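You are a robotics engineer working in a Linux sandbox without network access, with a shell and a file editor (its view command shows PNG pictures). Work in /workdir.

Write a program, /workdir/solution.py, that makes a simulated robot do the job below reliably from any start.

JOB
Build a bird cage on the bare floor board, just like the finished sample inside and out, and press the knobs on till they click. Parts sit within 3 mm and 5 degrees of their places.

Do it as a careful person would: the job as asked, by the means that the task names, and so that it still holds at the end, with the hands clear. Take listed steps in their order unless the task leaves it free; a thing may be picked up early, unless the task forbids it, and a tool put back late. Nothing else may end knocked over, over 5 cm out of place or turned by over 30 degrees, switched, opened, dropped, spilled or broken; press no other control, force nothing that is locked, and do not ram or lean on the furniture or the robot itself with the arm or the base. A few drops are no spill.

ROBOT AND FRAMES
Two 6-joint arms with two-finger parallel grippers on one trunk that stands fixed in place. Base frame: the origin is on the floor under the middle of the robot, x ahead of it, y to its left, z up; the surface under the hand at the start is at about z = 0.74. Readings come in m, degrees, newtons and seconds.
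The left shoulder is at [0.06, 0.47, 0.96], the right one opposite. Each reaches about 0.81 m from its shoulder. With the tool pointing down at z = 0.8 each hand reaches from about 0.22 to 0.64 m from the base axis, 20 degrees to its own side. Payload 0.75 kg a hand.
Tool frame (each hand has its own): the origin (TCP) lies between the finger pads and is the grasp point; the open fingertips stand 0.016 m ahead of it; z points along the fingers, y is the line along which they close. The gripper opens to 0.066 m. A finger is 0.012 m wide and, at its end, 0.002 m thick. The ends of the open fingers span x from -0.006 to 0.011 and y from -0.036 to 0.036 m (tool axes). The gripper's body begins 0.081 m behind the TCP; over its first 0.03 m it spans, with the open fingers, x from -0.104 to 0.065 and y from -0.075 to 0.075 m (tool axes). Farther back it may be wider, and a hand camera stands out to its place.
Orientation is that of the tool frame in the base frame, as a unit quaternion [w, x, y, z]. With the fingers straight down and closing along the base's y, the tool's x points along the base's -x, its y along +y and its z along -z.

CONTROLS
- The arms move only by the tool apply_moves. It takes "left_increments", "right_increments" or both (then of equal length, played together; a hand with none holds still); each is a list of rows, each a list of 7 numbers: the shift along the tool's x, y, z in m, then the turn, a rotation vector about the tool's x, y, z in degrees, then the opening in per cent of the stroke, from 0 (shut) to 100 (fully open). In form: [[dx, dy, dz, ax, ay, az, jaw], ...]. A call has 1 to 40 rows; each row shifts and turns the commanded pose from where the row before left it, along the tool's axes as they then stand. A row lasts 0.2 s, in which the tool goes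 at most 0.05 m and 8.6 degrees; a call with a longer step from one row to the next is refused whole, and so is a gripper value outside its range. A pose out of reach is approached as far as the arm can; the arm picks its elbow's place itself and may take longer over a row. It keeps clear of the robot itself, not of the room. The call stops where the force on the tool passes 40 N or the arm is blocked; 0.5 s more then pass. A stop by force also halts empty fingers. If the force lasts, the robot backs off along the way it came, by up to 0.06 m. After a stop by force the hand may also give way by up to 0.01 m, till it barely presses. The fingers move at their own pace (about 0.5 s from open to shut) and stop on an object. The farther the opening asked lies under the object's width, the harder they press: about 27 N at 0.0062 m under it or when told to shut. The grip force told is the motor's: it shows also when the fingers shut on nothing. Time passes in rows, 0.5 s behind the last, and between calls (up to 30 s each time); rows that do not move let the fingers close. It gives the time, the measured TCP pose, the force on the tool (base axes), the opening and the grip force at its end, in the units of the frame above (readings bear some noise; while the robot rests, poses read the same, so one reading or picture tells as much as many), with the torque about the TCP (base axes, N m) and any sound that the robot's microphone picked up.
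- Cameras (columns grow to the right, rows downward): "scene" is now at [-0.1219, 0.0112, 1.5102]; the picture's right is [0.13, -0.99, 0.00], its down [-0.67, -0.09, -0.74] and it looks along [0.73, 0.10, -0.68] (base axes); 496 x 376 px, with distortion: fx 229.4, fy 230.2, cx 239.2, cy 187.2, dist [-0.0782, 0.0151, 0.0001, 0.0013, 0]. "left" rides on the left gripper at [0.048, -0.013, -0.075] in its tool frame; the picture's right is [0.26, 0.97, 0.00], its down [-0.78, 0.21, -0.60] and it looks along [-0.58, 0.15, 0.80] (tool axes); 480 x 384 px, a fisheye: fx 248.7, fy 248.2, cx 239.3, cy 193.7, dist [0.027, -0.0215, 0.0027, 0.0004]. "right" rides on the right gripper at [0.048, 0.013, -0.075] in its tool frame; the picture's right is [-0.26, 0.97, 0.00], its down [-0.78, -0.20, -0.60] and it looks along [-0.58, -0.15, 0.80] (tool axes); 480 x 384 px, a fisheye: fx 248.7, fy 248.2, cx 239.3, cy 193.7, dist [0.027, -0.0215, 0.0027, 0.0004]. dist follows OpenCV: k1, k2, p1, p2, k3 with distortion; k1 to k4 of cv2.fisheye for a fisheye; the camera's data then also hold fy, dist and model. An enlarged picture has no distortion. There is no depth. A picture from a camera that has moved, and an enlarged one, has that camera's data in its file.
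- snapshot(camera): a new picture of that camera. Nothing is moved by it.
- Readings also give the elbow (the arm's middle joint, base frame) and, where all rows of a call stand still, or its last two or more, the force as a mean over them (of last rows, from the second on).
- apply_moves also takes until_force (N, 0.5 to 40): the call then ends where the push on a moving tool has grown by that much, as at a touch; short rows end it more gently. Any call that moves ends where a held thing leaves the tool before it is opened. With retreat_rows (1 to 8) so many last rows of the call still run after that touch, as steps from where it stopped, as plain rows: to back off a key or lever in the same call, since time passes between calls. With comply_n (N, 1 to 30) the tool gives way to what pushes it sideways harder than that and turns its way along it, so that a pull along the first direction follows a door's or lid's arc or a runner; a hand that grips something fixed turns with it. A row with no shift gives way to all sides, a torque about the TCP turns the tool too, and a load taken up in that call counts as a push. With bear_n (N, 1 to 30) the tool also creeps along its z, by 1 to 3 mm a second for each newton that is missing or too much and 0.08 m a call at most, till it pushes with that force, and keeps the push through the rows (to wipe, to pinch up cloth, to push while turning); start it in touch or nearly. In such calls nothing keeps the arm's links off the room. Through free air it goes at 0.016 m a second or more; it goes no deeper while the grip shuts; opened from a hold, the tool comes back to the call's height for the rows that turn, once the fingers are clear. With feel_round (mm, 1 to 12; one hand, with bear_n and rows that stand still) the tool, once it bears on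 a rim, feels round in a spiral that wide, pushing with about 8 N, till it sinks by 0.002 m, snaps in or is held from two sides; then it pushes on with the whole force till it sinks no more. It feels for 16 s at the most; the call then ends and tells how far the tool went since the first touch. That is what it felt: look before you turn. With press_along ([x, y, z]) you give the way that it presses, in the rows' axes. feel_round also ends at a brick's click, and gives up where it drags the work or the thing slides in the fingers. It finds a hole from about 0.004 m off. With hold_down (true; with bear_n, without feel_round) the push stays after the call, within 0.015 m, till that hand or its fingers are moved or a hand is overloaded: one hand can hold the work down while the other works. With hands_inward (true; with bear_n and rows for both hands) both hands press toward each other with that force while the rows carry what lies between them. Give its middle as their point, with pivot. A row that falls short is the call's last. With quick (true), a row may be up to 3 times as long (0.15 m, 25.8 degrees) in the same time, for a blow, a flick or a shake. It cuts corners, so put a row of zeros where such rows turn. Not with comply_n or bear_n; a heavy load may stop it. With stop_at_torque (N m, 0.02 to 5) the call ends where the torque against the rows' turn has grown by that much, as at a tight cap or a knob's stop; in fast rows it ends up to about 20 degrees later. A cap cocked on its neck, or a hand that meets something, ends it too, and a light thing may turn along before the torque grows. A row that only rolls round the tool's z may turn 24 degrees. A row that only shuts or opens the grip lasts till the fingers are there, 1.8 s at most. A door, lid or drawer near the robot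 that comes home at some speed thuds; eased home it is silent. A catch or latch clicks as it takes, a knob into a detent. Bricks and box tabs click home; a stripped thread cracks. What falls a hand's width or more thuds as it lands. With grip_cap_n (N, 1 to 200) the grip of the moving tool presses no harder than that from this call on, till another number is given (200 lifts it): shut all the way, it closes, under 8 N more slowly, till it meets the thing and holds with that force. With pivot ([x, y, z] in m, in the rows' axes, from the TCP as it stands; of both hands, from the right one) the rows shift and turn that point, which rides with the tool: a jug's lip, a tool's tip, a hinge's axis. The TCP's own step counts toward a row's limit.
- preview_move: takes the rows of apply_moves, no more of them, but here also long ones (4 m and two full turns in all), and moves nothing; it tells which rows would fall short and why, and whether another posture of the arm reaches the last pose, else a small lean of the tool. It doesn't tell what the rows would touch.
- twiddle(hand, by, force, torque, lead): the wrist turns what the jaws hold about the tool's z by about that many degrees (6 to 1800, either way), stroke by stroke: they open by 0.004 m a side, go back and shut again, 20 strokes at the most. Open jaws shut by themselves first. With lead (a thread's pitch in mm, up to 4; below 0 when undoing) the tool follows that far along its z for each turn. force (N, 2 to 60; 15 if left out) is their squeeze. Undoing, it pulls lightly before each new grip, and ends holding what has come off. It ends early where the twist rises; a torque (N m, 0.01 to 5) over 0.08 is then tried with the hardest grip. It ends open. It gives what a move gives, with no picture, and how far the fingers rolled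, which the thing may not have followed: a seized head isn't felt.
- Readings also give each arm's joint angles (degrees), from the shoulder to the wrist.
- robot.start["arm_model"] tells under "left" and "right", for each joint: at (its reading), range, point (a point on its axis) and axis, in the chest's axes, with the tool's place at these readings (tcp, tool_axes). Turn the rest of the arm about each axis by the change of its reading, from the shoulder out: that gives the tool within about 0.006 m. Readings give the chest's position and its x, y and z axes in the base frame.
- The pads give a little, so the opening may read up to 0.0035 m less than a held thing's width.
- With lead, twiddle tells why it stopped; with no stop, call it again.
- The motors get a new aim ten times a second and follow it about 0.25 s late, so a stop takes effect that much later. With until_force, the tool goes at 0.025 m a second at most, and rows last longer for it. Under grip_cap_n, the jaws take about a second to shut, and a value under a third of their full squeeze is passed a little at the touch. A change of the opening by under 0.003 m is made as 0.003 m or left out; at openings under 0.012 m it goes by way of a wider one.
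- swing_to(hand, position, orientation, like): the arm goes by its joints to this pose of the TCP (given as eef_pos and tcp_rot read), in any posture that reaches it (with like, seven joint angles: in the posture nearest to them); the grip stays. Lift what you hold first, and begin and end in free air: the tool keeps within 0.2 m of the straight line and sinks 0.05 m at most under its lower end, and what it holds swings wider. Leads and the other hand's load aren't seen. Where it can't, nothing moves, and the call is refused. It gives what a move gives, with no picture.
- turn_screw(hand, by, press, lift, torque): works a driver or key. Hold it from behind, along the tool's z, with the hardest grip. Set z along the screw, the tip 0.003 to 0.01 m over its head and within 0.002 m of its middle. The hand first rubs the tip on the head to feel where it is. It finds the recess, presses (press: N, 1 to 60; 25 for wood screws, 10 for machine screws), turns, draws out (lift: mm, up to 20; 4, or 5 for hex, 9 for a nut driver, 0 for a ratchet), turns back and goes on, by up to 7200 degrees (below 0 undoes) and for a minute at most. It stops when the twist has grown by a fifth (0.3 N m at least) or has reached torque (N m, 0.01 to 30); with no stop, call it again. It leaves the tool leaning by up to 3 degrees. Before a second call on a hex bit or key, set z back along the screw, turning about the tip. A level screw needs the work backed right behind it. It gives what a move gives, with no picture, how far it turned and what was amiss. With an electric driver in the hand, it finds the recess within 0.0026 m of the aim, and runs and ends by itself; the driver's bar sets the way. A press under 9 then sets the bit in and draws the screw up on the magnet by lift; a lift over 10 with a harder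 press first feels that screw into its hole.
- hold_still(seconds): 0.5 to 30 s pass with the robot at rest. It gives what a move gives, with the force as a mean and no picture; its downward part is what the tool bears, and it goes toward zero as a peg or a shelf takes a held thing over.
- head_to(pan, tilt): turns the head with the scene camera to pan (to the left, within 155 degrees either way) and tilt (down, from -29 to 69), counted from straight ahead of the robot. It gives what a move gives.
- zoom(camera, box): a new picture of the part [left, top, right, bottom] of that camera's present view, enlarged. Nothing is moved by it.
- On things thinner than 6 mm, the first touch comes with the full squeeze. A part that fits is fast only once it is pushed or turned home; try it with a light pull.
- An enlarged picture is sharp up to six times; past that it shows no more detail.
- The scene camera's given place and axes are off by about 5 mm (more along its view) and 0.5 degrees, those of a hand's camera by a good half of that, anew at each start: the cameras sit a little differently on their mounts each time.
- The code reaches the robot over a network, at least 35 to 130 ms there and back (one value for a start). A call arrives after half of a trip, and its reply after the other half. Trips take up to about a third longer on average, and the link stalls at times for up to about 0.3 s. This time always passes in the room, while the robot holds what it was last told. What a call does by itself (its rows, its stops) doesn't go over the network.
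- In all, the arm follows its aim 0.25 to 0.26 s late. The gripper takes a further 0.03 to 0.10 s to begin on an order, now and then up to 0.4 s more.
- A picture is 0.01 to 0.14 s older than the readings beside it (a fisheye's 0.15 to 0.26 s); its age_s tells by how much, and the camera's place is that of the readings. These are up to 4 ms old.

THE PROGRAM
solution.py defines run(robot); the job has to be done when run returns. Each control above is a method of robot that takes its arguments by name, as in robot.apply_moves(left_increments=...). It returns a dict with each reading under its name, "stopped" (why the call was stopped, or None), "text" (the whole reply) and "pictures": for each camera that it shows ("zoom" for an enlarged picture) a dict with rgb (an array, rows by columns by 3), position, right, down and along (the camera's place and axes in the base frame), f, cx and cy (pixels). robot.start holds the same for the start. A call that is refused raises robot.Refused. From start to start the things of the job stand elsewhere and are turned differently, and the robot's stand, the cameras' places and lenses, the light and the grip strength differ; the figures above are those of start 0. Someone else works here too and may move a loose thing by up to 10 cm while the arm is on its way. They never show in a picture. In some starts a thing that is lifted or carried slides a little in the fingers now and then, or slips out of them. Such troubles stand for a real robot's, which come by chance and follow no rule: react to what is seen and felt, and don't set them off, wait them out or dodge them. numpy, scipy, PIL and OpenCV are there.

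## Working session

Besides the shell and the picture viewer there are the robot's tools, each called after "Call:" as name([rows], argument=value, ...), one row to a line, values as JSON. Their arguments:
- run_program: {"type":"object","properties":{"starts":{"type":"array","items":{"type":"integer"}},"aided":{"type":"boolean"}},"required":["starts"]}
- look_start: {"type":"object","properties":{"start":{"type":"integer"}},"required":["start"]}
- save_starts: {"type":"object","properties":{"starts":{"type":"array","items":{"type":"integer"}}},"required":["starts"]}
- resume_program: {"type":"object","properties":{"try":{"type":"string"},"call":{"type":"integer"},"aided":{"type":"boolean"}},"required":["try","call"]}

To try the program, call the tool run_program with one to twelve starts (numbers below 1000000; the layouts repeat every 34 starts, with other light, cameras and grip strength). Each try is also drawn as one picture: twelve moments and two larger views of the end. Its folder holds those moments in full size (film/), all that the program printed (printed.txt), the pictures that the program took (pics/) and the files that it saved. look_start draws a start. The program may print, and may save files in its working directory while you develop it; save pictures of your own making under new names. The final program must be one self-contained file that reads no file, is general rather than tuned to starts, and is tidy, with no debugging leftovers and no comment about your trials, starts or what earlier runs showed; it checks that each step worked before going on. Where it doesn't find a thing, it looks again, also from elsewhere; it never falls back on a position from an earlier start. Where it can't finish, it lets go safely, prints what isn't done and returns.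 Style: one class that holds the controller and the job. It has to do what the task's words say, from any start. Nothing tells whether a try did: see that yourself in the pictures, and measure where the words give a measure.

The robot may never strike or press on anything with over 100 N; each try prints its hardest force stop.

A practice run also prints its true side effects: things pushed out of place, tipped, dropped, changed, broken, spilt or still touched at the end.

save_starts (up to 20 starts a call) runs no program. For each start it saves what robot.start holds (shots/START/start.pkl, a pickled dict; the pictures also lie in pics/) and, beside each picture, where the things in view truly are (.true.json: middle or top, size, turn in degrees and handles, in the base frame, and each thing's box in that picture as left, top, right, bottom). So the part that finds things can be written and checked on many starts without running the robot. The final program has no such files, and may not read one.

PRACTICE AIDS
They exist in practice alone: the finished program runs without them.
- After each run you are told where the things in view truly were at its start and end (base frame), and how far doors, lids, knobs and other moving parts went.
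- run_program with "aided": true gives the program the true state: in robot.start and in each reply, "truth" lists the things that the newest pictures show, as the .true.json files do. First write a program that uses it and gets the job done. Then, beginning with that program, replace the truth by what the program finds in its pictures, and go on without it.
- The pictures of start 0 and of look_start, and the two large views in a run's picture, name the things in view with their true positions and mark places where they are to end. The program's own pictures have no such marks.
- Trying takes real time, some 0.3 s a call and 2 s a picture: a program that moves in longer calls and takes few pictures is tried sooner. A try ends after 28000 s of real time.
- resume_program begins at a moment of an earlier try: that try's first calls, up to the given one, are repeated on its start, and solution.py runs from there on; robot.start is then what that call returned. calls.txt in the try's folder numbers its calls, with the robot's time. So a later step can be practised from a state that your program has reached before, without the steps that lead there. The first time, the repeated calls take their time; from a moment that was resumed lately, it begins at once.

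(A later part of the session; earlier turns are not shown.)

```bash
cd /workdir && cat src/a_geom.py src/b_shapes.py
```

```text
"""Builds the bird cage with both arms.

Every part, joint and camera is a frame with an uncertain pose. The parts' edges are fitted to the pictures, which
finds the parts and calibrates arms and cameras in one filter. Grips and paths are planned against those frames.
"""
import itertools
from contextlib import contextmanager
from types import SimpleNamespace

import cv2
import numpy as np
from scipy import ndimage
from scipy.optimize import linear_sum_assignment
from scipy.sparse.csgraph import dijkstra
from scipy.spatial import ConvexHull
from scipy.spatial.transform import Rotation

MM = 1e-3
DEG = np.pi / 180
UP = np.array([0.0, 0.0, 1.0])
CUBE = np.array(list(itertools.product((-1, 1), repeat=3)))


# ---------------------------------------------------------------- geometry

def rot(vector):
    return cv2.Rodrigues(np.asarray(vector, float))[0]


def rotvec(matrix):
    return Rotation.from_matrix(matrix[..., :3, :3]).as_rotvec()


def pose(place=(0, 0, 0), turn=None):
    T = np.eye(4)
    T[:3, 3] = place
    if turn is not None:
        T[:3, :3] = turn[:3, :3]
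    return T


def shift(x=0.0, y=0.0, z=0.0):
    return pose((x, y, z))


def about(axis, degrees):
    """The turn about axis 0, 1 or 2 as a pose; for an array of angles, an array of poses."""
    angle = np.asarray(degrees) * DEG
    T = np.tile(np.eye(4), angle.shape + (1, 1))
    i, j = (axis + 1) % 3, (axis + 2) % 3
    T[..., i, i] = T[..., j, j] = np.cos(angle)
    T[..., j, i] = np.sin(angle)
    T[..., i, j] = -np.sin(angle)
    return T


def flat(x, y, z, yaw):
    return shift(x, y, z) @ about(2, yaw)


def inv(T):
    return np.linalg.inv(T)


def apply(T, points):
    return np.asarray(points, float) @ T[:3, :3].T + T[:3, 3]


def nudged(T, twist):
    """T shifted, and turned about its own origin, along the axes it is given in."""
    return pose(T[:3, 3] + twist[:3], rot(twist[3:]) @ T[:3, :3])


def difference(A, B):
    """The twist that takes B to A."""
    return np.r_[A[:3, 3] - B[:3, 3], rotvec(A[:3, :3] @ B[:3, :3].T)]


def between(A, B, part):
    return nudged(A, part * difference(B, A))


def heading(vector):
    return np.arctan2(vector[1], vector[0]) / DEG


def wrap(angle, period=360.0):
    return (angle + period / 2) % period - period / 2


def length(vectors):
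    return np.linalg.norm(vectors, axis=-1)


def unit(vectors):
    return vectors / (length(vectors)[..., None] + 1e-12)


def box_gaps(A, a, B, b):
    """How far boxes, given by poses and half sizes, lie apart, pair by pair; negative where they overlap."""
    R = A[:, :3, :3].transpose(0, 2, 1) @ B[:, :3, :3]
    t = np.einsum("nji,nj->ni", A[:, :3, :3], B[:, :3, 3] - A[:, :3, 3])
    size = np.abs(R)
    first = np.abs(t) - a - np.einsum("nij,nj->ni", size, b)
    second = np.abs(np.einsum("ni,nij->nj", t, R)) - b - np.einsum("ni,nij->nj", a, size)
    one, two = [1, 2, 0], [2, 0, 1]
    crossed = (np.abs(t[:, two, None] * R[:, one] - t[:, one, None] * R[:, two])
               - a[:, one, None] * size[:, two] - a[:, two, None] * size[:, one]
               - b[:, None, one] * size[:, :, two] - b[:, None, two] * size[:, :, one])
    crossed = np.where(size < 0.9999, crossed / np.sqrt(np.maximum(1 - R * R, 1e-6)), -1.0)
    return np.max([first.max(1), second.max(1), crossed.max((1, 2))], axis=0)


# ---------------------------------------------------------------- shapes of the kit and the robot (mm)

ANY, GREEN, BROWN, PALE, RED, TEAL, DARK, ROUGH = range(8)
TABLE_Z = 0.74
SOCKETS = [(108, 68), (-108, 68), (-108, -68), (108, -68)]
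PERCH_SOCKET, RECESS = (-45, 0), (52, 0)
TENON, POST_HEIGHT, PEG_TOP, WALL_HEIGHT, ROOF_THICKNESS = 13, 150, 174, 149, 8
KNOB_RADIUS, KNOB_LENGTH, CUP_HEIGHT, RECESS_DEPTH, GROOVE_FLOOR = 10.5, 27, 32, 12, 5.6


def piece(points, stuff, tone=1.0, cut=False):
    """A convex piece of a thing; with cut, a hollow in it."""
    points = np.asarray(points, float) * MM
    hull = ConvexHull(points)
    normals = hull.equations[:, :3]
    edges = [np.r_[points[np.delete(hull.simplices[i], k)].ravel(), normals[i], normals[j]]
             for i, others in enumerate(hull.neighbors) for k, j in enumerate(others)
             if j > i and normals[i] @ normals[j] < 0.9999]
    low, high = points.min(0), points.max(0)
    return SimpleNamespace(points=points, planes=np.unique(hull.equations.round(7), axis=0),
                           edges=np.reshape(edges, (-1, 4, 3)), area=hull.area, stuff=stuff, tone=tone, cut=cut,
                           middle=(low + high) / 2, half=(high - low) / 2)


def block(xs, ys, zs, stuff=ROUGH, **more):
    xs, ys = [(-s, s) if np.isscalar(s) else s for s in (xs, ys)]
    return piece(list(itertools.product(xs, ys, zs)), stuff, **more)


def turned(profile, stuff, at=(0, 0), sides=24, axes=np.eye(4), **more):
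    """A round piece from its (radius, height) profile."""
    angles = (np.arange(sides) + 0.5) * 2 * np.pi / sides
    return piece(apply(axes, [(at[0] + r * np.cos(a), at[1] + r * np.sin(a), z) for r, z in profile for a in angles]),
                 stuff, **more)


def shape(pieces, hull=None):
    """The pieces that show in pictures, and the boxes that must not be run into."""
    hull = [part for part in hull or pieces if not part.cut]
    return SimpleNamespace(pieces=pieces, middles=np.array([pose(part.middle) for part in hull]),
                           halves=np.array([part.half for part in hull]))


def wall_shape(half, door=False):
    inner = half - 12
    pieces = [block(xs, 3, (0, WALL_HEIGHT), PALE) for xs in ((-half, -inner), (inner, half))]
    pieces += [block(inner, 3, zs, PALE) for zs in ((0, 13), (71, 78), (136, WALL_HEIGHT))]
    hull = [block(half, 3, (0, WALL_HEIGHT))]
    if door:
        pieces += [block(xs, 5, (13, 71), RED) for xs in ((-32, -23), (23, 32))]
        pieces += [block(23, 5, zs, RED) for zs in ((13, 22), (62, 71))]
        hull += [block(32, 5, (13, 71))]
    return shape(pieces, hull)


def finger_shape(side):
    """A finger whose pad lies in y = 0."""
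    waist = [(-20.4, 5.15, -36), (18.4, 5, -36), (18.3, 25.5, -36), (-12, 22, -36)]
    tip = [(-1.7, 0, 16.1), (8.1, 0, 16.1), (-1.7, 2.5, 16.1), (8.1, 2, 16.1)]
    root = [(x, y, z) for x, z in ((-22, -73), (29, -73), (29, -52)) for y in (8, 28)]
    pieces = [piece(np.multiply(waist + end, (1, side, 1)), stuff) for end, stuff in ((tip, DARK), (root, ROUGH))]
    slices = [block((-1.7 - 0.34 * (16 - back), 8.1 + 0.2 * (16 - back)), (0, side * (2.3 + 0.44 * (16 - back))),
                    (back, front)) for front, back in ((16, 12), (12, 5), (5, -5), (-5, -19), (-19, -35))]
    return shape(pieces, slices + [block((-23, 32), (0, side * 28), (-73, -35))])


def all_shapes():
    board = [block(125, 85, (-20, 0), BROWN), block(35, (-103, -85), (-18.5, -1.5), RED)]
    for at in SOCKETS + [PERCH_SOCKET]:
        board += [turned([(7.3 * 2 ** 0.5, 0.01), (5.8 * 2 ** 0.5, -1.5)], BROWN, at, 4, tone=0.9, cut=True),
                  turned([(5.8 * 2 ** 0.5, -1.49), (5.8 * 2 ** 0.5, -14)], BROWN, at, 4, tone=0.3, cut=True)]
    board += [turned([(21.2, 0.01), (19.6, -1.6)], BROWN, RECESS, tone=0.7, cut=True),
              turned([(19.6, -1.59), (19.6, -RECESS_DEPTH)], BROWN, RECESS, tone=0.5, cut=True)]
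    strips = ((-10, -3.6), (3.6, 10))
    post = [block(5.6, 5.6, (-TENON, POST_HEIGHT), BROWN, tone=0.7),
            turned([(4, POST_HEIGHT), (4, PEG_TOP - 2), (2.6, PEG_TOP)], PALE)]
    post_hull = post + [block(10, 10, (0, POST_HEIGHT))]
    post += [block(xs, ys, (0, POST_HEIGHT), BROWN) for xs in strips for ys in strips]
    perch = [block(5.6, 5.6, (-TENON, 62), PALE), block(9.7, 9.7, (0, 4), PALE),
             turned([(5, -50), (5, 50)], PALE, (0, 65), axes=about(0, 90))]
    cup = [turned([(18.5, 0), (19.1, 5), (19.1, CUP_HEIGHT)], TEAL),
           turned([(16, 3), (16, CUP_HEIGHT + 0.01)], TEAL, tone=0.6, cut=True)]
    knob = [turned([(KNOB_RADIUS, 0), (KNOB_RADIUS, 18.4), (8.9, 22.8), (4.7, 26.4), (1, KNOB_LENGTH)], RED),
            turned([(6.2, -0.01), (4.1, 2.2)], RED, tone=0.8, cut=True),
            turned([(4.1, 2.19), (4.1, 16)], RED, tone=0.3, cut=True)]
    top = (-ROOF_THICKNESS, 0)
    roof = [block(125, ys, top, PALE) for ys in ((-83, -53), (53, 83))]
    roof += [block(xs, 53, top, PALE) for xs in ((-125, -99), (-13, 13), (99, 125))]
    roof += [turned([(10.5, 0), (5.5, 23)], BROWN), turned([(5.5, 23), (11.8, 27), (11.8, 30.5), (8, 33)], BROWN)]
    roof += [turned([(4.7, 0.01), (4.7, -ROOF_THICKNESS)], ANY, at, tone=0.4, cut=True) for at in SOCKETS]
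    rails = ((-53, -37), (37, 53))
    rack_base = [block(53, 125, (-8, 0), PALE, tone=0.8)]
    wall_rack = rack_base + [block(xs, ys, (0, 22), PALE, tone=0.8) for xs in rails for ys in (
        (-125, -108.7), (-101.3, -38.7), (-31.3, 31.3), (38.7, 101.3), (108.7, 125))]
    hand = [block(26, 75, (-108, -73)), block((26, 66), 26, (-101, -78)),
            block((-106, -26), 28, (-136, -81)), block((-42, 24), 28, (-175, -108))]
    return {"board": shape(board), "post": shape(post, post_hull), "perch": shape(perch), "cup": shape(cup),
            "knob": shape(knob), "roof": shape(roof, [block(125, 83, top), block(12, 12, (0, 33))]),
            "short wall": wall_shape(62), "long wall": wall_shape(102), "door wall": wall_shape(102, True),
            "post rack": shape([block(126, 30, (-20, 0), PALE, tone=0.9)]),
            "wall rack": shape(wall_rack, rack_base + [block(xs, 125, (0, 22)) for xs in rails]),
            "platform": shape([block((-300, 200), 650, (0, 835))]),
            "upper arm": shape([block((-30, 30), 52, (-25, 325)), block((30, 90), 45, (275, 325))]),
            "forearm": shape([block(28, 52, (-25, 200))]), "wrist": shape([block(28, 42, (0, 115))]),
            "knuckle": shape([block(30, 36, (-20, 30))]), "hand": shape(hand),
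            "finger 1": finger_shape(1), "finger -1": finger_shape(-1)}


SHAPES = all_shapes()
ROOF_TOP = POST_HEIGHT + ROOF_THICKNESS
# The finished cage: each part's place on the board (mm), its turn, and the turn after which it looks the same.
DESIGN = ([("perch", (*PERCH_SOCKET, 0), 0, 180), ("cup", (*RECESS, -RECESS_DEPTH), 0, 30)]
          + [("post", (*at, 0), 0, 90) for at in SOCKETS]
          + [("short wall", (x, 0, 0), 90, 180) for x in (-108, 108)]
          + [("door wall", (0, -68, 0), 0, 180), ("long wall", (0, 68, 0), 0, 180), ("roof", (0, 0, ROOF_TOP), 0, 180)]
          + [("knob", (*at, ROOF_TOP), 0, 15) for at in SOCKETS])
# What the racks hold, and how each loose thing rests on the table.
RACKED = {"post rack": [("perch", (-100, 0, 0), 0)] + [("post", (x, 0, 0), 0) for x in (-50, 0, 50, 100)],
          "wall rack": [(kind, (0, y, 0), 0) for kind, y in
                        (("short wall", -105), ("short wall", -35), ("door wall", 35), ("long wall", 105))]}
RESTS = {kind: shift(z=TABLE_Z + height * MM) for kind, height in
         (("board", 20), ("post rack", 20), ("wall rack", 8), ("roof", ROOF_THICKNESS), ("cup", 0))}
RESTS["knob"] = shift(-KNOB_LENGTH / 2 * MM, 0, TABLE_Z + KNOB_RADIUS * MM) @ about(1, 90)
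# How far each part may sit from its nominal pose in its holder, along and about its own axes (mm, degrees).
PLAY = {"post": ((0.3, 0.3, 0.1), (0.3, 0.3, 2)), "perch": ((0.3, 0.3, 0.1), (0.3, 0.3, 2)),
        "wall": ((0.6, 0.6, 0.1), (0.4, 0.1, 0.5)), "cup": ((0.8, 0.8, 0.1), 0), "knob": (0.6, 0.5),
        "roof": ((0.8, 0.8, 0.2), (0.1, 0.1, 0.5))}
WORK_AREA = np.array([(0.2, -0.72), (1.0, 0.72)])


# ---------------------------------------------------------------- frames and the doubt about them

def frame(name, local=np.eye(4), parent=None, kind=None):
    """A pose that may ride on another one and may have a shape."""
    return SimpleNamespace(name=name, local=local.copy(), parent=parent, kind=kind, shape=SHAPES.get(kind), slot=None)


def world(thing):
    return thing.local if thing.parent is None else world(thing.parent) @ thing.local


def put(thing, T):
    thing.local = T.copy() if thing.parent is None else inv(world(thing.parent)) @ T


def attach(thing, parent):
    T = world(thing)
    thing.parent = parent
    put(thing, T)


def rides_on(thing, other):
    return thing is not None and (thing is other or rides_on(thing.parent, other))


def loosen(belief, thing, place, turn, axes=np.eye(4), afresh=False, pivot=None):
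    """Add to the doubt about a frame's pose on its parent, or begin it afresh.

    It is given in mm along the axes, and in degrees about them at the pivot or else at the frame's origin.
    """
    if thing.slot is None:
        thing.slot = slice(len(belief.cov), len(belief.cov) + 6)
        belief.frames.append(thing)
        belief.cov = np.pad(belief.cov, (0, 6))
    if afresh:
        belief.cov[thing.slot] = belief.cov[:, thing.slot] = 0
    own = np.kron(np.eye(2), world(thing)[:3, :3].T @ axes[:3, :3])
    if pivot is not None:
        own[:3, 3:] = np.cross(apply(inv(world(thing)), pivot), own[3:, 3:].T).T
    root = own * np.r_[np.ones(3) * place * MM, np.ones(3) * turn * DEG]
    belief.cov[thing.slot, thing.slot] += root @ root.T


def leverage(belief, thing, point=np.zeros(3)):
    """How the belief's entries shift and turn a point that rides on the thing."""
    out = np.zeros((6, len(belief.cov)))
    while thing is not None:
        if thing.slot is not None:
            T = world(thing)
            out[:, thing.slot] = np.kron(np.eye(2), T[:3, :3])
            out[:3, thing.slot][:, 3:] = np.cross(T[:3, :3].T, point - T[:3, 3]).T
        thing = thing.parent
    return out


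def doubt(belief, thing, other, point):
    """The deviations of the thing against the other frame at a point, along the base's axes."""
    lever = leverage(belief, thing, point) - leverage(belief, other, point)
    return np.sqrt(np.maximum(np.einsum("ij,jk,ik->i", lever, belief.cov, lever, optimize=True), 0))


def corners(things):
    """The corners of the things' boxes."""
    return np.vstack([apply(world(thing) @ T, CUBE * half) for thing in things
                      for T, half in zip(thing.shape.middles, thing.shape.halves)])


def centre(thing):
    points = corners([thing])
    return (points.min(0) + points.max(0)) / 2


def samples(thing, T=None):
    """Points spread through a thing's boxes, where it is or at the given pose."""
    grid = np.array(list(itertools.product((-1, 0, 1), repeat=3)))
    return np.vstack([apply((world(thing) if T is None else T) @ middle, grid * half)
                      for middle, half in zip(thing.shape.middles, thing.shape.halves)])


def feet_of(part):
    """Points of a part's lowest face, in its own frame."""
    points = samples(part, np.eye(4))
    return points[points[:, 2] < points[:, 2].min() + 0.1 * MM]


def knob_turns(T, step):
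    """A lying knob turned about its middle by all multiples of the step."""
    x, y, _ = apply(T, (0, 0, KNOB_LENGTH / 2 * MM))
    return flat(x, y, 0, heading(T[:, 2]) + np.arange(0, 360, step)) @ RESTS["knob"]


def remember(belief):
    return [(thing, thing.local.copy()) for thing in belief.frames], belief.cov.copy()


def recall(belief, memory):
    for thing, local in memory[0]:
        thing.local = local.copy()
    belief.cov = np.pad(memory[1], (0, len(belief.cov) - len(memory[1])))
```

```bash
cd /workdir && cat src/c_vision.py
```

```text
# ---------------------------------------------------------------- fitting shapes to pictures

# Each stuff's hue as (log red/green, log blue/green): over-exposed, pale and deep, and the leeway round these.
HUES = {GREEN: ([(-0.10, -0.12), (-0.17, -0.19), (-0.25, -0.27)], 0.045),
        BROWN: ([(0.17, -0.27), (0.27, -0.17), (0.66, -0.68)], 0.07),
        PALE: ([(-0.02, -0.25), (0.17, -0.40), (0.22, -0.65)], 0.07),
        RED: ([(0.35, -0.11), (0.72, -0.14), (1.08, -0.28)], 0.10),
        TEAL: ([(-0.25, -0.06), (-0.45, -0.09), (-0.70, -0.10)], 0.07),
        DARK: ([(-0.04, -0.10), (-0.04, -0.10), (-0.04, 0.04)], 0.09)}
TABLE_HUE = np.array([-0.20, -0.22])


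def hue_distances():
    """A table of how many leeways each hue lies from each stuff, for plain and for over-exposed pixels."""
    grid = np.stack(np.meshgrid(*[np.arange(-128, 128) / 80] * 2, indexing="ij"), -1)
    table = np.zeros((2, 256, 256, 8), np.float32)
    for stuff, (corners, leeway) in HUES.items():
        washed, plain = [np.linalg.norm(grid[:, :, None] - np.linspace(a, b, 16), axis=-1).min(-1) / leeway
                         for a, b in zip(corners, corners[1:])]
        table[0, ..., stuff], table[1, ..., stuff] = plain, np.minimum(plain, washed)
    return table


HUE_DISTANCES = hue_distances()


def lens_pose(lens):
    axes = Rotation.from_matrix(np.array([lens["right"], lens["down"], lens["along"]], float).T)
    return pose(lens["position"], axes.as_matrix())


def project(lens, points):
    """Pixels of points that are given in the camera's frame."""
    x, y, z = np.atleast_2d(points).T
    k = lens.get("dist")
    if lens.get("model") == "fisheye":
        r = np.hypot(x, y) + 1e-12
        t = np.arctan2(r, z)
        gain = t * (1 + k[0] * t ** 2 + k[1] * t ** 4 + k[2] * t ** 6 + k[3] * t ** 8) / r
        x, y = x * gain, y * gain
    else:
        x, y = x / np.maximum(z, 1e-3), y / np.maximum(z, 1e-3)
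        if lens.get("model") == "radial":
            r = x * x + y * y
            gain = 1 + k[0] * r + k[1] * r * r
            x, y = (x * gain + 2 * k[2] * x * y + k[3] * (r + 2 * x * x),
                    y * gain + k[2] * (r + 2 * y * y) + 2 * k[3] * x * y)
    return np.stack([lens["f"] * x + lens["cx"], lens.get("fy", lens["f"]) * y + lens["cy"]], 1)


def sight_lines(view, uv):
    """The rays through pixels, in the base frame."""
    lens = view.lens
    matrix = np.array([[lens["f"], 0, lens["cx"]], [0, lens.get("fy", lens["f"]), lens["cy"]], [0, 0, 1]])
    undo = cv2.fisheye.undistortPoints if lens.get("model") == "fisheye" else cv2.undistortPoints
    plain = undo(np.asarray(uv, float).reshape(-1, 1, 2), matrix, np.array(lens.get("dist", np.zeros(4)), float))
    return unit(np.c_[plain.reshape(-1, 2), np.ones(len(plain))]) @ world(view.camera)[:3, :3].T


def pixels(view, points):
    return project(view.lens, apply(inv(world(view.camera)), np.atleast_2d(points)))


def hues(colours):
    logs = np.log(colours + 4.0)
    return logs[..., [0, 2]] - logs[..., 1:2]


def likeness(colours, tint):
    """How well each colour goes with each stuff, from 0 to 1, along a new last axis."""
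    level = colours.max(-1)
    index = np.clip(np.rint((hues(colours) - tint) * 80) + 128, 0, 255).astype(int)
    far = HUE_DISTANCES[(level > 235).astype(int), index[..., 0], index[..., 1]] / (0.9 + 12 / (level[..., None] + 8))
    like = 1 / (1 + np.square(far * far / 4))
    like[..., DARK] *= level < 150
    return like


def colour_cast(view):
    """How the table's hue in a picture differs from the usual one; None if too little of it shows."""
    colours = cv2.blur(view.rgb, (5, 5))[2::6, 2::6]
    rows, columns = np.indices(colours.shape[:2]) * 6 + 2
    rays, eye = sight_lines(view, np.c_[columns.ravel(), rows.ravel()]), world(view.camera)[:3, 3]
    spots = eye + rays * ((TABLE_Z - eye[2]) / np.minimum(rays[:, 2:], -0.01))
    colours = colours.reshape(-1, 3)
    hue = hues(colours)
    table = (np.abs(spots[:, 0] - 0.55) < 0.25) & (np.abs(spots[:, 1]) < 0.5) & (np.abs(colours[:, 1] - 140) < 90)
    table &= (hue[:, 0] < -0.04) & (hue[:, 1] < -0.08) & (hue.sum(1) < -0.24) & (hue.sum(1) > -0.65)
    return np.median(hue[table], 0) - TABLE_HUE if table.sum() > 100 else None


def table_edge(view):
    """The table's front edge, as the line that gives x from y."""
    xs, ys = np.arange(0.17, 0.6, 0.003), np.arange(-0.36, 0.4, 0.008)
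    spots = np.array([(x, y, TABLE_Z - 0.025) for y in ys for x in xs])
    uv = pixels(view, spots).reshape(len(ys), len(xs), 2).astype(np.float32)
    green = likeness(cv2.remap(view.rgb, uv, None, cv2.INTER_LINEAR), view.camera.tint)[..., GREEN] > 0.4
    fronts = xs[ndimage.binary_opening(green, np.ones((3, 5))).argmax(1)]
    half = len(ys) // 2
    slope = np.median((fronts[-half:] - fronts[:half]) / (ys[-half:] - ys[:half]))
    return np.poly1d([slope, np.median(fronts - slope * ys)])


def cast(things, eye, rays):
    """What rays from the eye meet first: depth, stuff, tone, normal and the thing's number."""
    depth = np.where(rays[:, 2] < -0.05, (TABLE_Z - eye[2]) / np.minimum(rays[:, 2], -0.05), 9.0) + 0.02
    stuff, tone = np.full(len(rays), ANY), np.ones(len(rays))
    normal, owner = np.tile(UP, (len(rays), 1)), np.full(len(rays), -1)
    for number, thing in enumerate(things):
        T = world(thing)
        start, ways = (eye - T[:3, 3]) @ T[:3, :3], rays @ T[:3, :3]
        for part in thing.shape.pieces:
            towards = part.middle - start
            outside = towards @ towards - part.half @ part.half
            near = ways @ towards > (np.sqrt(outside) if outside > 0 else -9)
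            near = np.flatnonzero(near & (owner == number) if part.cut else near)
            if not len(near):
                continue
            slope = ways[near] @ part.planes[:, :3].T + 1e-15
            reach = -(part.planes[:, :3] @ start + part.planes[:, 3]) / slope
            ins, outs = np.where(slope < 0, reach, -np.inf), np.where(slope > 0, reach, np.inf)
            enter, leave = ins.max(1), outs.min(1)
            if part.cut:
                hit = (enter < depth[near] + 1e-6) & (depth[near] < leave)
                found, faces = leave[hit], -part.planes[outs[hit].argmin(1), :3]
            else:
                hit = (enter < leave) & (enter > 0) & (enter < depth[near])
                found, faces = enter[hit], part.planes[ins[hit].argmax(1), :3]
            hit = near[hit]
            depth[hit], normal[hit], owner[hit] = found, faces @ T[:3, :3].T, number
            stuff[hit], tone[hit] = part.stuff, part.tone
    return SimpleNamespace(depth=depth, stuff=stuff, tone=tone * (1 + 0.25 * normal[:, 2]), normal=normal, owner=owner)


def outline(view, thing, gap):
    """Points along a thing's edges that face the camera, some pixels apart, with the edges' directions."""
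    T = world(thing)
    eye = apply(inv(T), world(view.camera)[:3, 3])
    ends = []
    for part in thing.shape.pieces:
        a, b, first, second = part.edges.transpose(1, 0, 2)
        facing = [np.sum(n * (eye - a), 1) > 0 for n in (first, second)]
        sharp = (np.sum(first * second, 1) < 0.8) & (part.stuff != DARK)
        shows = sharp if part.cut else (facing[0] != facing[1]) | (sharp & facing[0])
        ends.append(part.edges[shows & (part.stuff != ROUGH), :2])
    a, b = np.concatenate(ends).transpose(1, 0, 2)
    ray = (a + b) / 2 - eye
    span = np.minimum(length(np.cross(b - a, ray)) / np.sum(ray * ray, 1) * view.lens["f"], 1500)
    total = np.cumsum(span)
    along = np.arange(gap / 2, span.sum(), gap)
    edge = np.searchsorted(total, along)
    part = (total[edge] - along) / span[edge]
    return apply(T, a[edge] + (b - a)[edge] * part[:, None]), unit(b - a)[edge] @ T[:3, :3].T


def in_picture(view, points, margin=4):
    eye = world(view.camera)
    uv = pixels(view, points)
    inside = np.all((uv > margin) & (uv < np.array(view.rgb.shape[1::-1]) - 1 - margin), 1)
    return inside & (unit(points - eye[:3, 3]) @ eye[:3, 2] > 0.5)


def edge_marks(view, things, targets, most=600):
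    """The targets' edge points that ought to show in the picture, with the stuff on either side of each."""
    eye = world(view.camera)[:3, 3]
    found = []
    for number, thing in enumerate(targets):
        points, ways = outline(view, thing, 3.0)
        keep = np.flatnonzero(in_picture(view, points)) if len(points) else np.zeros(0, int)
        keep = keep[::1 + len(keep) // most]
        found.append((points[keep], ways[keep], np.full(len(keep), number)))
    points, ways, target = map(np.concatenate, zip(*found))
    if not len(points):
        return None
    depth, across, uv = length(points - eye), unit(np.cross(points - eye, ways)), pixels(view, points)
    tangent = unit(pixels(view, points + 1e-5 * ways) - uv)
    normal = tangent[:, ::-1] * (1, -1)
    gain = np.sum((pixels(view, points + 1e-5 * across) - uv) * normal, 1) / 1e-5
    step = across / np.where(np.abs(gain) < 1, 1, gain)[:, None]
    beside = np.concatenate([points - 1.5 * step, points + 1.5 * step, points - 1e-5 * across, points + 1e-5 * across])
    hits = cast(things, eye, unit(beside - eye))
    left, right, inner, outer = [SimpleNamespace(**{key: value[k * len(points):(k + 1) * len(points)]
                                                    for key, value in vars(hits).items()}) for k in range(4)]
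    seen = (np.abs(inner.depth - depth) < 0.0015) | (np.abs(outer.depth - depth) < 0.0015)
    seen &= np.minimum(inner.depth, outer.depth) > depth - 0.0015
    same, contrast = left.stuff == right.stuff, np.log(right.tone / left.tone)
    seen &= ~same | (np.sum(left.normal * right.normal, 1) < 0.8) | (np.abs(contrast) > 0.2) \
        | (np.abs(left.depth - right.depth) > 0.02)
    seen &= np.minimum(left.stuff, right.stuff) < DARK
    for side in (left, right):
        seen &= (side.stuff != ROUGH) | (side.depth > depth + 0.01)
    if not seen.any():
        return None
    sides = np.stack([left.stuff, right.stuff])[:, seen] % ROUGH
    sides[(sides == TEAL) & (sides[::-1] == BROWN)] = ANY  # the glossy cup mirrors the board
    return SimpleNamespace(view=view, points=points[seen], push=(across * gain[:, None])[seen], uv=uv[seen],
                           tangent=tangent[seen], normal=normal[seen], target=target[seen], contrast=contrast[seen],
                           sides=sides)


def find_edges(marks, reach):
    """Score each pixel within reach across each mark as the edge that the mark stands for."""
    view, rows = marks.view, np.arange(len(marks.uv))
    offsets = np.arange(-reach - 3, reach + 4)
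    line = marks.uv[:, None] + offsets[:, None] * marks.normal[:, None]
    profile = sum(cv2.remap(view.rgb, (line + k * marks.tangent[:, None]).astype(np.float32), None, cv2.INTER_LINEAR,
                            borderMode=cv2.BORDER_REPLICATE) for k in (-1.3, 0, 1.3)) / 3
    change = (profile[:, 2:] - profile[:, :-2]) / (profile[:, 2:] + profile[:, :-2] + 50).mean(2, keepdims=True)
    light = change.mean(2)
    strength = np.sqrt(light ** 2 + 3 * change.var(2))
    before, peak, after = strength[:, 1:-3], strength[:, 2:-2], strength[:, 3:-1]
    score = np.clip((peak - 0.012) / (peak + 0.03), 0, 1) * (peak >= before) * (peak > after)
    like, same = likeness(profile, view.camera.tint), (marks.sides[0] == marks.sides[1])[:, None]
    for own, rival, window in ((*marks.sides, slice(1, -5)), (*marks.sides[::-1], slice(5, -1))):
        unlike = 1 - np.where(rival == DARK, 0.5, 0.8)[:, None] * like[rows, :, rival] * ~same
        score *= np.where((own == ANY)[:, None], unlike, like[rows, :, own])[:, window]
    wrong_way = (light[:, 2:-2] * marks.contrast[:, None] < 0) & (np.abs(marks.contrast[:, None]) > 0.25)
    marks.score = score * np.where(same, np.where(wrong_way, 0.15, 0.6), 1.0)
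    marks.place = offsets[3:-3] + 0.5 * (after - before) / np.maximum(2 * peak - after - before, 1e-6) * (score > 0)


def sensitivity(belief, marks, targets):
    """Pixels that each mark moves across its edge for each of the belief's entries."""
    rates = np.hstack([marks.push, np.cross(marks.points, marks.push)])
    out, camera = np.zeros((len(rates), len(belief.cov))), leverage(belief, marks.view.camera)
    for number, thing in enumerate(targets):
        out[marks.target == number] = rates[marks.target == number] @ (leverage(belief, thing) - camera)
    return out


def best_guess(J, score, chance):
    """The step, within the deviations, that lays most marks on edges: a narrowing random search."""
    reach = score.shape[1] // 2
    pick = chance.permutation(len(J))[:350]
    J, score = J[pick], score[pick]
    size, axes = np.linalg.svd(J / np.sqrt(len(J)), full_matrices=False)[1:]
    axes, size = axes[size > 0.5][:9].T, size[size > 0.5][:9]
    if not len(size):
        return np.zeros(J.shape[1])
    moves, rows = (J @ axes).astype(np.float32), np.arange(len(J)) * (2 * reach + 3)
    tries, blur = 1.3 * chance.standard_normal((2500, len(size))), max(size.max() / 4, 1.0)
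    tries[0] = 0
    while True:
        width = int(2 * blur)
        kernel = -0.5 * (np.arange(-width, width + 1)[None] / blur) ** 2
        field = np.exp(ndimage.grey_dilation(np.log(score + 1e-4), structure=kernel, mode="constant", cval=-9))
        field = np.pad(field, ((0, 0), (1, 1))).ravel()
        at = np.clip(np.rint(tries.astype(np.float32) @ moves.T).astype(int) + reach + 1, 0, 2 * reach + 2)
        best = tries[np.argsort(0.002 * np.sum(tries ** 2, 1) - field[rows + at].mean(1))[:25]]
        if blur <= 0.8:
            return axes @ best[0]
        jitter = chance.standard_normal((1000, len(size))) * np.minimum(blur / size, 0.7)
        tries = np.vstack([best, np.tile(best, (40, 1)) + jitter * chance.uniform(0.2, 1, (1000, 1))])
        blur = max(blur * 0.65, 0.8)


def shares(marks, targets):
    """Weights that keep one target in one picture from counting for more than some dozens of marks."""
    group = np.concatenate([k * len(targets) + m.target for k, m in enumerate(marks)])
    return np.minimum(1, 40 / np.bincount(group)[group])


def fit(belief, views, things, targets):
    """Update the belief so that the targets' edges lie on those in the pictures; tell how well each one matches."""
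    values, axes = np.linalg.eigh(belief.cov)
    root = (axes * np.sqrt(np.abs(values)))[:, values > 1e-13]
    starts = remember(belief)[0]
    past, information = np.zeros(root.shape[1]), np.eye(root.shape[1])
    for stage, blurs in (("search", (1.5, 1.0)), ("wide", (2.5, 1.8, 1.2, 1.0)), ("close", (1.0, 0.8, 0.7, 0.7))):
        marks = [m for m in (edge_marks(view, things, targets) for view in views) if m]
        if not marks:
            break
        J = np.vstack([sensitivity(belief, m, targets) for m in marks]) @ root
        reach = {"wide": 7, "close": 4}.get(stage) or int(np.clip(3 * np.percentile(length(J), 85), 5, 90))
        for m in marks:
            find_edges(m, reach)
        score, place = np.vstack([m.score for m in marks]), np.vstack([m.place for m in marks])
        step = best_guess(J, score, np.random.default_rng(0)) if stage == "search" else np.zeros(len(past))
        share, rows = shares(marks, targets), np.arange(len(J))
        for blur in blurs:
            nearness = score * np.exp(-0.5 * ((place - (J @ step)[:, None]) / blur) ** 2)
            chosen = nearness.argmax(1)
            weight = nearness[rows, chosen] * share / blur ** 2
            information = J.T @ (J * weight[:, None]) + np.eye(len(past))
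            step = np.linalg.solve(information, J.T @ (weight * place[rows, chosen]) - past)
        past = past + step
        for (thing, start), twist in zip(starts, (root @ past).reshape(-1, 6)):
            thing.local = start @ pose(twist[:3], rot(twist[3:]))
    belief.cov = root @ np.linalg.solve(information, root.T)
    hits, target = np.zeros(0), np.zeros(0, int)
    if marks:
        hits = np.any((score > 0.1) & (np.abs(place - (J @ step)[:, None]) < 1.2), 1)
        target = np.concatenate([m.target for m in marks])
    return SimpleNamespace(match={t.name: hits[target == k].sum() / (np.sum(target == k) + 3) for k, t in enumerate(targets)},
                           count={t.name: np.sum(target == k) for k, t in enumerate(targets)},
                           overall=hits.sum() / (len(hits) + 10), strain=float(length(past)))


def fair_match(thing):
    """The share of a thing's edges that has to be found; the glossy cup and a knob in the fingers show few."""
    return {"cup": 0.24, "knob": 0.28}.get(thing.kind, 0.4)


def unexplained(view, things):
    """The picture's likeness to each stuff, but for what the known things and the robot cover."""
    rows, columns = np.indices(view.rgb[::3, ::3].shape[:2]) * 3 + 1
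    rays = sight_lines(view, np.c_[columns.ravel(), rows.ravel()])
    stuff = cast(things, world(view.camera)[:3, 3], rays).stuff.reshape(rows.shape)
    like = likeness(cv2.blur(view.rgb, (2, 2)), view.camera.tint)
    for kind in (BROWN, PALE, RED, TEAL):
        known = np.kron(ndimage.binary_dilation(stuff == kind), np.ones((3, 3), bool))
        like[..., kind] *= 1 - 0.8 * known[:like.shape[0], :like.shape[1]]
    return like


def likely_poses(view, like, group, rest, region, chance, count=4):
    """Poses on the table, the likeliest first, in which a group of things falls on pixels of its own colours.

    The group rides on its first thing, which rests in the given way; region holds the limits of x and y.
    """
    parts = [(part, rest @ inv(world(group[0])) @ world(thing)) for thing in group for part in thing.shape.pieces
             if not part.cut and part.stuff != ROUGH]
    areas = np.array([part.area for part, _ in parts])
    drawn = [parts[k] for k in chance.choice(len(parts), 160, p=areas / areas.sum())]
    points = np.array([apply(T, chance.dirichlet(np.full(len(part.points), 2 / len(part.points))) @ part.points)
                       for part, T in drawn])
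    stuff = np.array([part.stuff for part, _ in drawn])
    main = np.bincount(stuff).argmax()
    rows, columns = np.nonzero(like[..., main] > 0.5)
    if not len(rows):
        return []
    eye, size = world(view.camera), np.ptp(points, axis=0).max()
    pick, anchor = chance.integers(len(rows), size=20000), points[chance.choice(np.flatnonzero(stuff == main), 20000)]
    rays = sight_lines(view, np.c_[columns[pick], rows[pick]])
    spots = eye[:3, 3] + rays * (anchor[:, 2:] - eye[2, 3]) / np.minimum(rays[:, 2:], -0.01)
    turn = chance.uniform(-np.pi, np.pi, len(pick))
    place = spots[:, :2] @ (1, 1j) - np.exp(1j * turn) * (anchor[:, :2] @ (1, 1j))
    tries = np.c_[place.real, place.imag, turn]
    tries = tries[np.all((tries[:, :2] > region[0]) & (tries[:, :2] < region[1]), 1)][:4000]
    for blur in (0.05, 0.025, 0.012, 0.006):
        if not len(tries):
            return []
        level = tries[:, :1] + 1j * tries[:, 1:2] + np.exp(1j * tries[:, 2:]) * (points[:, :2] @ (1, 1j))
        uv = pixels(view, np.c_[level.real.ravel(), level.imag.ravel(), np.tile(points[:, 2], len(tries))])
        spread = max(blur * size * view.lens["f"] / np.median(length(spots - eye[:3, 3])), 0.5)
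        field = np.pad(cv2.GaussianBlur(like, (0, 0), spread), ((1, 1), (1, 1), (0, 0)))
        u, v = np.clip(np.rint(uv + 1), 0, np.array(field.shape[1::-1]) - 1).astype(int).T
        worth = field[v, u, np.tile(stuff, len(tries))].reshape(len(tries), -1).mean(1)
        best = []
        while len(best) < 3 * count and worth.max() > 0.15:
            best.append(tries[worth.argmax()])
            apart = tries - best[-1]
            worth[(length(apart[:, :2]) < 0.15 * size + 0.01) & (np.cos(apart[:, 2]) > (0.85 if size > 0.05 else -2))] = 0
        best = np.reshape(best, (-1, 3))
        jitter = chance.standard_normal((100 * len(best), 3)) * (size, size, 2) * 1.2 * blur
        tries = np.vstack([best, np.tile(best, (100, 1)) + jitter])
    return [flat(x, y, 0, turn / DEG) @ rest for x, y, turn in best[:count]]
```

```bash
cd /workdir && cat src/d_arm.py src/d_grips.py
```

```text
# ---------------------------------------------------------------- the arms' kinematics

JOINT_AXES = (2, 1, 1, 2, 1, 2)
LINKS = (shift(), shift(), shift(0.06, 0, 0.3), shift(0, 0, 0.2), shift(0, 0, 0.1), shift())
LINK_KINDS = (None, "upper arm", "forearm", "wrist", "knuckle", None)
TOOL = shift(0, 0, 0.2)
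JOINT_LIMITS = np.array([(-175, -104, 2, -175, -105, -175), (175, 70, 178, 175, 126, 175)])
JOINT_DOUBT = (0.7, 0.6, 0.7, 2.2, 1.7, 4.0)
JOINT_SWEEP = np.array([0.55, 0.55, 0.45, 0.25, 0.3, 0.15]) * DEG  # about how far a degree moves the hand and its load
STROKE = 0.066
# Each link's mass (kg) and where it lies.
MASSES = ((0, (0, 0, 0)), (0.8, (0.02, 0, 0.2)), (0.32, (0, 0, 0.1)), (0.41, (0, 0, 0.05)), (0.12, (0, 0, 0.045)),
          (0.85, (-0.015, 0, 0.1)))
# Degrees that each joint gives per N m, and that it trails by friction without load and per N m.
SOFTNESS = np.array([(0.15, 0.15, 0.11, 0.4, 0.4, 0.4), (0.15, 0.2, 0.16, 0.2, 0.13, 0.23), (0, 0.08, 0.07, 0, 0.3, 0)])
LEAST_TURNS = (0.04, 0.07, 0.12, 0.1, 0.1, 0.12)  # a joint asked to turn by less is better left at rest


def chain(shoulder, joints):
    """The poses of the six links and the tool, along the third axis from the end."""
    joints, T, out = np.asarray(joints, float), shoulder, []
    for k, (link, axis) in enumerate(zip(LINKS, JOINT_AXES)):
        T = T @ link @ about(axis, joints[..., k])
        out.append(T)
    return np.stack(out + [T @ TOOL], -3)


def joint_rates(links, point):
    """How a turn of each joint by one radian moves the point (rows 0 to 2) and turns it (rows 3 to 5)."""
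    axes = np.array([links[k, :3, axis] for k, axis in enumerate(JOINT_AXES)])
    return np.hstack([np.cross(axes, point - links[:6, :3, 3]), axes]).T


def gravity_torques(links):
    torques = np.zeros(6)
    for k, (mass, place) in enumerate(MASSES):
        torques[:k + 1] -= 9.81 * mass * joint_rates(links, apply(links[k], place))[2, :k + 1]
    return torques


def postures(shoulder, tools):
    """Both sets of joint angles, with the elbow up, for each tool pose; NaN where it is out of reach."""
    T = inv(shoulder) @ tools
    wrist = T[..., :3, 3] - TOOL[2, 3] * T[..., :3, 2]
    upper, lean = np.hypot(0.06, 0.3), np.arctan2(0.06, 0.3)
    cosine = (np.sum(wrist * wrist, -1) - upper ** 2 - 0.09) / (0.6 * upper)
    bend = np.where(np.abs(cosine) < 1, np.arccos(np.clip(cosine, -1, 1)), np.nan)
    waist = np.arctan2(wrist[..., 1], wrist[..., 0]) / DEG
    lift = (np.arctan2(length(wrist[..., :2]), wrist[..., 2]) - lean
            - np.arctan2(0.3 * np.sin(bend), upper + 0.3 * np.cos(bend))) / DEG
    elbow = (bend + lean) / DEG
    M = about(1, -lift - elbow) @ about(2, -waist) @ T
    return np.stack([np.stack([waist, lift, elbow, np.arctan2(s * M[..., 1, 2], s * M[..., 0, 2]) / DEG,
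                               s * np.arccos(np.clip(M[..., 2, 2], -1, 1)) / DEG,
                               np.arctan2(s * M[..., 2, 1], -s * M[..., 2, 0]) / DEG], -1) for s in (1, -1)], -2)


def awkwardness(joints):
    """Small for an easy posture, growing toward a stretched arm, a straight wrist and the joints' ends."""
    room = np.minimum(joints - JOINT_LIMITS[0], JOINT_LIMITS[1] - joints).min(-1)
    elbow, wrist = joints[..., 2], np.abs(joints[..., 4])
    cost = (np.maximum(55 - elbow, 0) / 20) ** 2 + (np.maximum(30 - wrist, 0) / 15) ** 2 \
        + (np.maximum(20 - room, 0) / 12) ** 2 + (joints[..., 3] / 120) ** 2 + (joints[..., 5] / 300) ** 2 \
        + 0.7 * (joints[..., 4] < 0)
    return np.where((room > 4) & (elbow > 23) & (wrist > 7), cost, np.inf)


def boxes_of(things, base=None):
    """The poses and half sizes of the things' boxes, in the base frame or as seen from the given pose."""
    if not things:
        return np.zeros((0, 4, 4)), np.zeros((0, 3))
    poses = np.concatenate([world(thing) @ thing.shape.middles for thing in things])
    return poses if base is None else inv(base) @ poses, np.concatenate([thing.shape.halves for thing in things])


def swept(thing, poses):
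    """The boxes of a thing in all of the poses."""
    return np.concatenate([T @ thing.shape.middles for T in poses]), np.tile(thing.shape.halves, (len(poses), 1))


def least_gaps(poses, halves, obstacles, table=True, enough=0.04):
    """For each row of box poses, the least gap to the obstacles' boxes and to the table."""
    gaps = np.full(len(poses), enough)
    if table:
        gaps = np.minimum(gaps, (poses[..., 2, 3] - np.sum(np.abs(poses[..., 2, :3]) * halves, -1)).min(1) - TABLE_Z)
    middles, radii = poses[..., :3, 3], length(halves) + enough
    pairs = [np.zeros((0, 3), int)]
    for k, (T, half) in enumerate(zip(*obstacles)):
        near = np.argwhere(length(np.maximum(np.abs((middles - T[:3, 3]) @ T[:3, :3]) - half, 0)) < radii)
        pairs.append(np.c_[near, np.full(len(near), k)])
    row, box, other = np.concatenate(pairs).T
    if len(row):
        np.minimum.at(gaps, row, box_gaps(poses[row, box], halves[box], obstacles[0][other], obstacles[1][other]))
    return gaps


def nearness(nodes, spot):
    """A cost for the straight way between each two nodes that grows as it passes near a blocked spot."""
    products = (nodes - spot) @ (nodes - spot).T
    squares = np.diag(products)[:, None]
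    spans, ahead = squares + squares.T - 2 * products + 1e-9, squares - products
    part = np.clip(ahead / spans, 0, 1)
    return 0.1 * np.exp(-(squares - 2 * part * ahead + part * part * spans) / 0.08 ** 2)


# ---------------------------------------------------------------- how each thing is held

PINCH = np.array([0.0028, 0, 0.0055])  # the middle of the pads in the tool's frame
BACK_OFF, HOVER = 0.045, 0.012


def handling(kind, width, spare, depth, points, azimuths, tilts, cost, shallow=0, squeeze=200, lift=30, drop=0,
             upright=np.eye(4)):
    """A thing's grips: at points, closing across each azimuth, leaning by each tilt, and either way round.

    In mm: its width there, how much wider the jaws open, how deep it goes into its place, how much nearer to the
    fingertips than usual it is held, how far it is lifted when taken, and how far it slides home by its own weight.
    """
    options = list(itertools.product(points, azimuths, tilts, (0, 180)))
    tools = np.array([pose(np.multiply(point, MM)) @ upright @ about(2, azimuth) @ about(1, 180 - tilt) @ about(2, roll)
                      @ pose(-PINCH - UP * shallow * MM) for point, azimuth, tilt, roll in options])
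    own = SHAPES[kind].middles, SHAPES[kind].halves
    free = least_gaps(tools[:, None] @ SHAPES["hand"].middles, SHAPES["hand"].halves, own, table=False) > 0.006
    free &= [tilt > 0 or roll == 0 for _, _, tilt, roll in options]
    costs = np.array([cost(point, azimuth, tilt) for point, azimuth, tilt, _ in options])
    return SimpleNamespace(width=width * MM, opening=(width + spare) * MM, squeeze=squeeze, depth=depth * MM,
                           lift=lift * MM, drop=drop * MM, tools=tools[free], costs=costs[free])


def cheapest(plans):
    return min(plans, key=lambda plan: plan.cost, default=SimpleNamespace(cost=np.inf))


def leaning(best, leeway):
    return lambda point, azimuth, tilt: ((tilt - best) / leeway) ** 2


def wall_handling(kind, offsets):
    """A wall is let go in its grooves before it is home: held lower down, its corners would lever the posts over."""
    return handling(kind, 6, 18, POST_HEIGHT, [(x, 0, 141) for x in offsets], (0, 180), range(0, 71, 10),
                    lambda point, azimuth, tilt: (point[0] / 55) ** 2 + (tilt / 70) ** 2, lift=36, drop=55)


def knob_pressing():
    """The ways to set the fingertips' lower corners on the top of a knob."""
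    how = handling("knob", 6, 0, 0, [(0, 0, KNOB_LENGTH)], ALL_ROUND, range(8, 70, 10), leaning(15, 40), lift=5)
    for tool in how.tools:
        tips = apply(tool, np.array([(-1.2, 0, 16.1), (7.6, 0, 16.1)]) * MM)
        tool[:3, 3] += UP * (KNOB_LENGTH - 0.5) * MM - tips[tips[:, 2].argmin()]
    return how


ALL_ROUND = range(0, 360, 15)
HANDLING = {
    "perch": handling("perch", 11, 22, TENON, [(0, 0, 56)], (90, 270), range(0, 76, 15), leaning(0, 90)),
    "cup": handling("cup", 38, 22, RECESS_DEPTH, [(0, 0, 26)], ALL_ROUND, range(0, 61, 15), leaning(0, 60), squeeze=10),
    "post": handling("post", 20, 16, TENON, [(0, 0, 132), (0, 0, 105)], range(0, 360, 90), range(15, 91, 15),
                     leaning(40, 80)),
    "short wall": wall_handling("short wall", range(-40, 41, 20)),
    "long wall": wall_handling("long wall", range(-75, 76, 25)),
    "door wall": wall_handling("door wall", range(-75, 76, 25)),
    "roof": handling("roof", 23, 24, PEG_TOP - POST_HEIGHT, [(0, 0, 27)], ALL_ROUND, range(0, 61, 15), leaning(0, 60)),
    "knob": handling("knob", 21, 20, 16, [(0, 0, 13)], (0, 180), range(0, 121, 10), leaning(45, 80), shallow=5),
    # A knob that is only to be laid down elsewhere may be taken any way.
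    "lying knob": handling("knob", 24.5, 23.5, 0, [(0, 0, 13)], ALL_ROUND, range(0, 71, 14), shallow=5, upright=about(1, -90),
                           cost=lambda point, azimuth, tilt: (tilt / 80) ** 2 + abs(wrap(azimuth, 180)) / 60),
    "pressed knob": knob_pressing(),
    # The board is dragged by the strip beside the cup's recess, or else by fingers that spread in the recess.
    "board": handling("board", 55, 10, 0, [(97.5, 0, 0)], (90, 270), range(0, 51, 10), leaning(0, 40), shallow=2.5),
    "hooked board": handling("board", 30, -24, 0, [(*RECESS, -3)], ALL_ROUND, range(0, 46, 15), shallow=6,
                             cost=lambda point, azimuth, tilt: 4 + (tilt / 35) ** 2),
    "wall rack": handling("wall rack", 16, 20, 0, [(x, y, 16) for x in (-45, 45) for y in (-115, -70, -35, 0)], (90, 270),
                          range(0, 61, 15), leaning(15, 60))}
STAGES = (("cup",), ("post", "perch"), ("short wall", "door wall", "long wall"), ("roof",), ("knob",))
```

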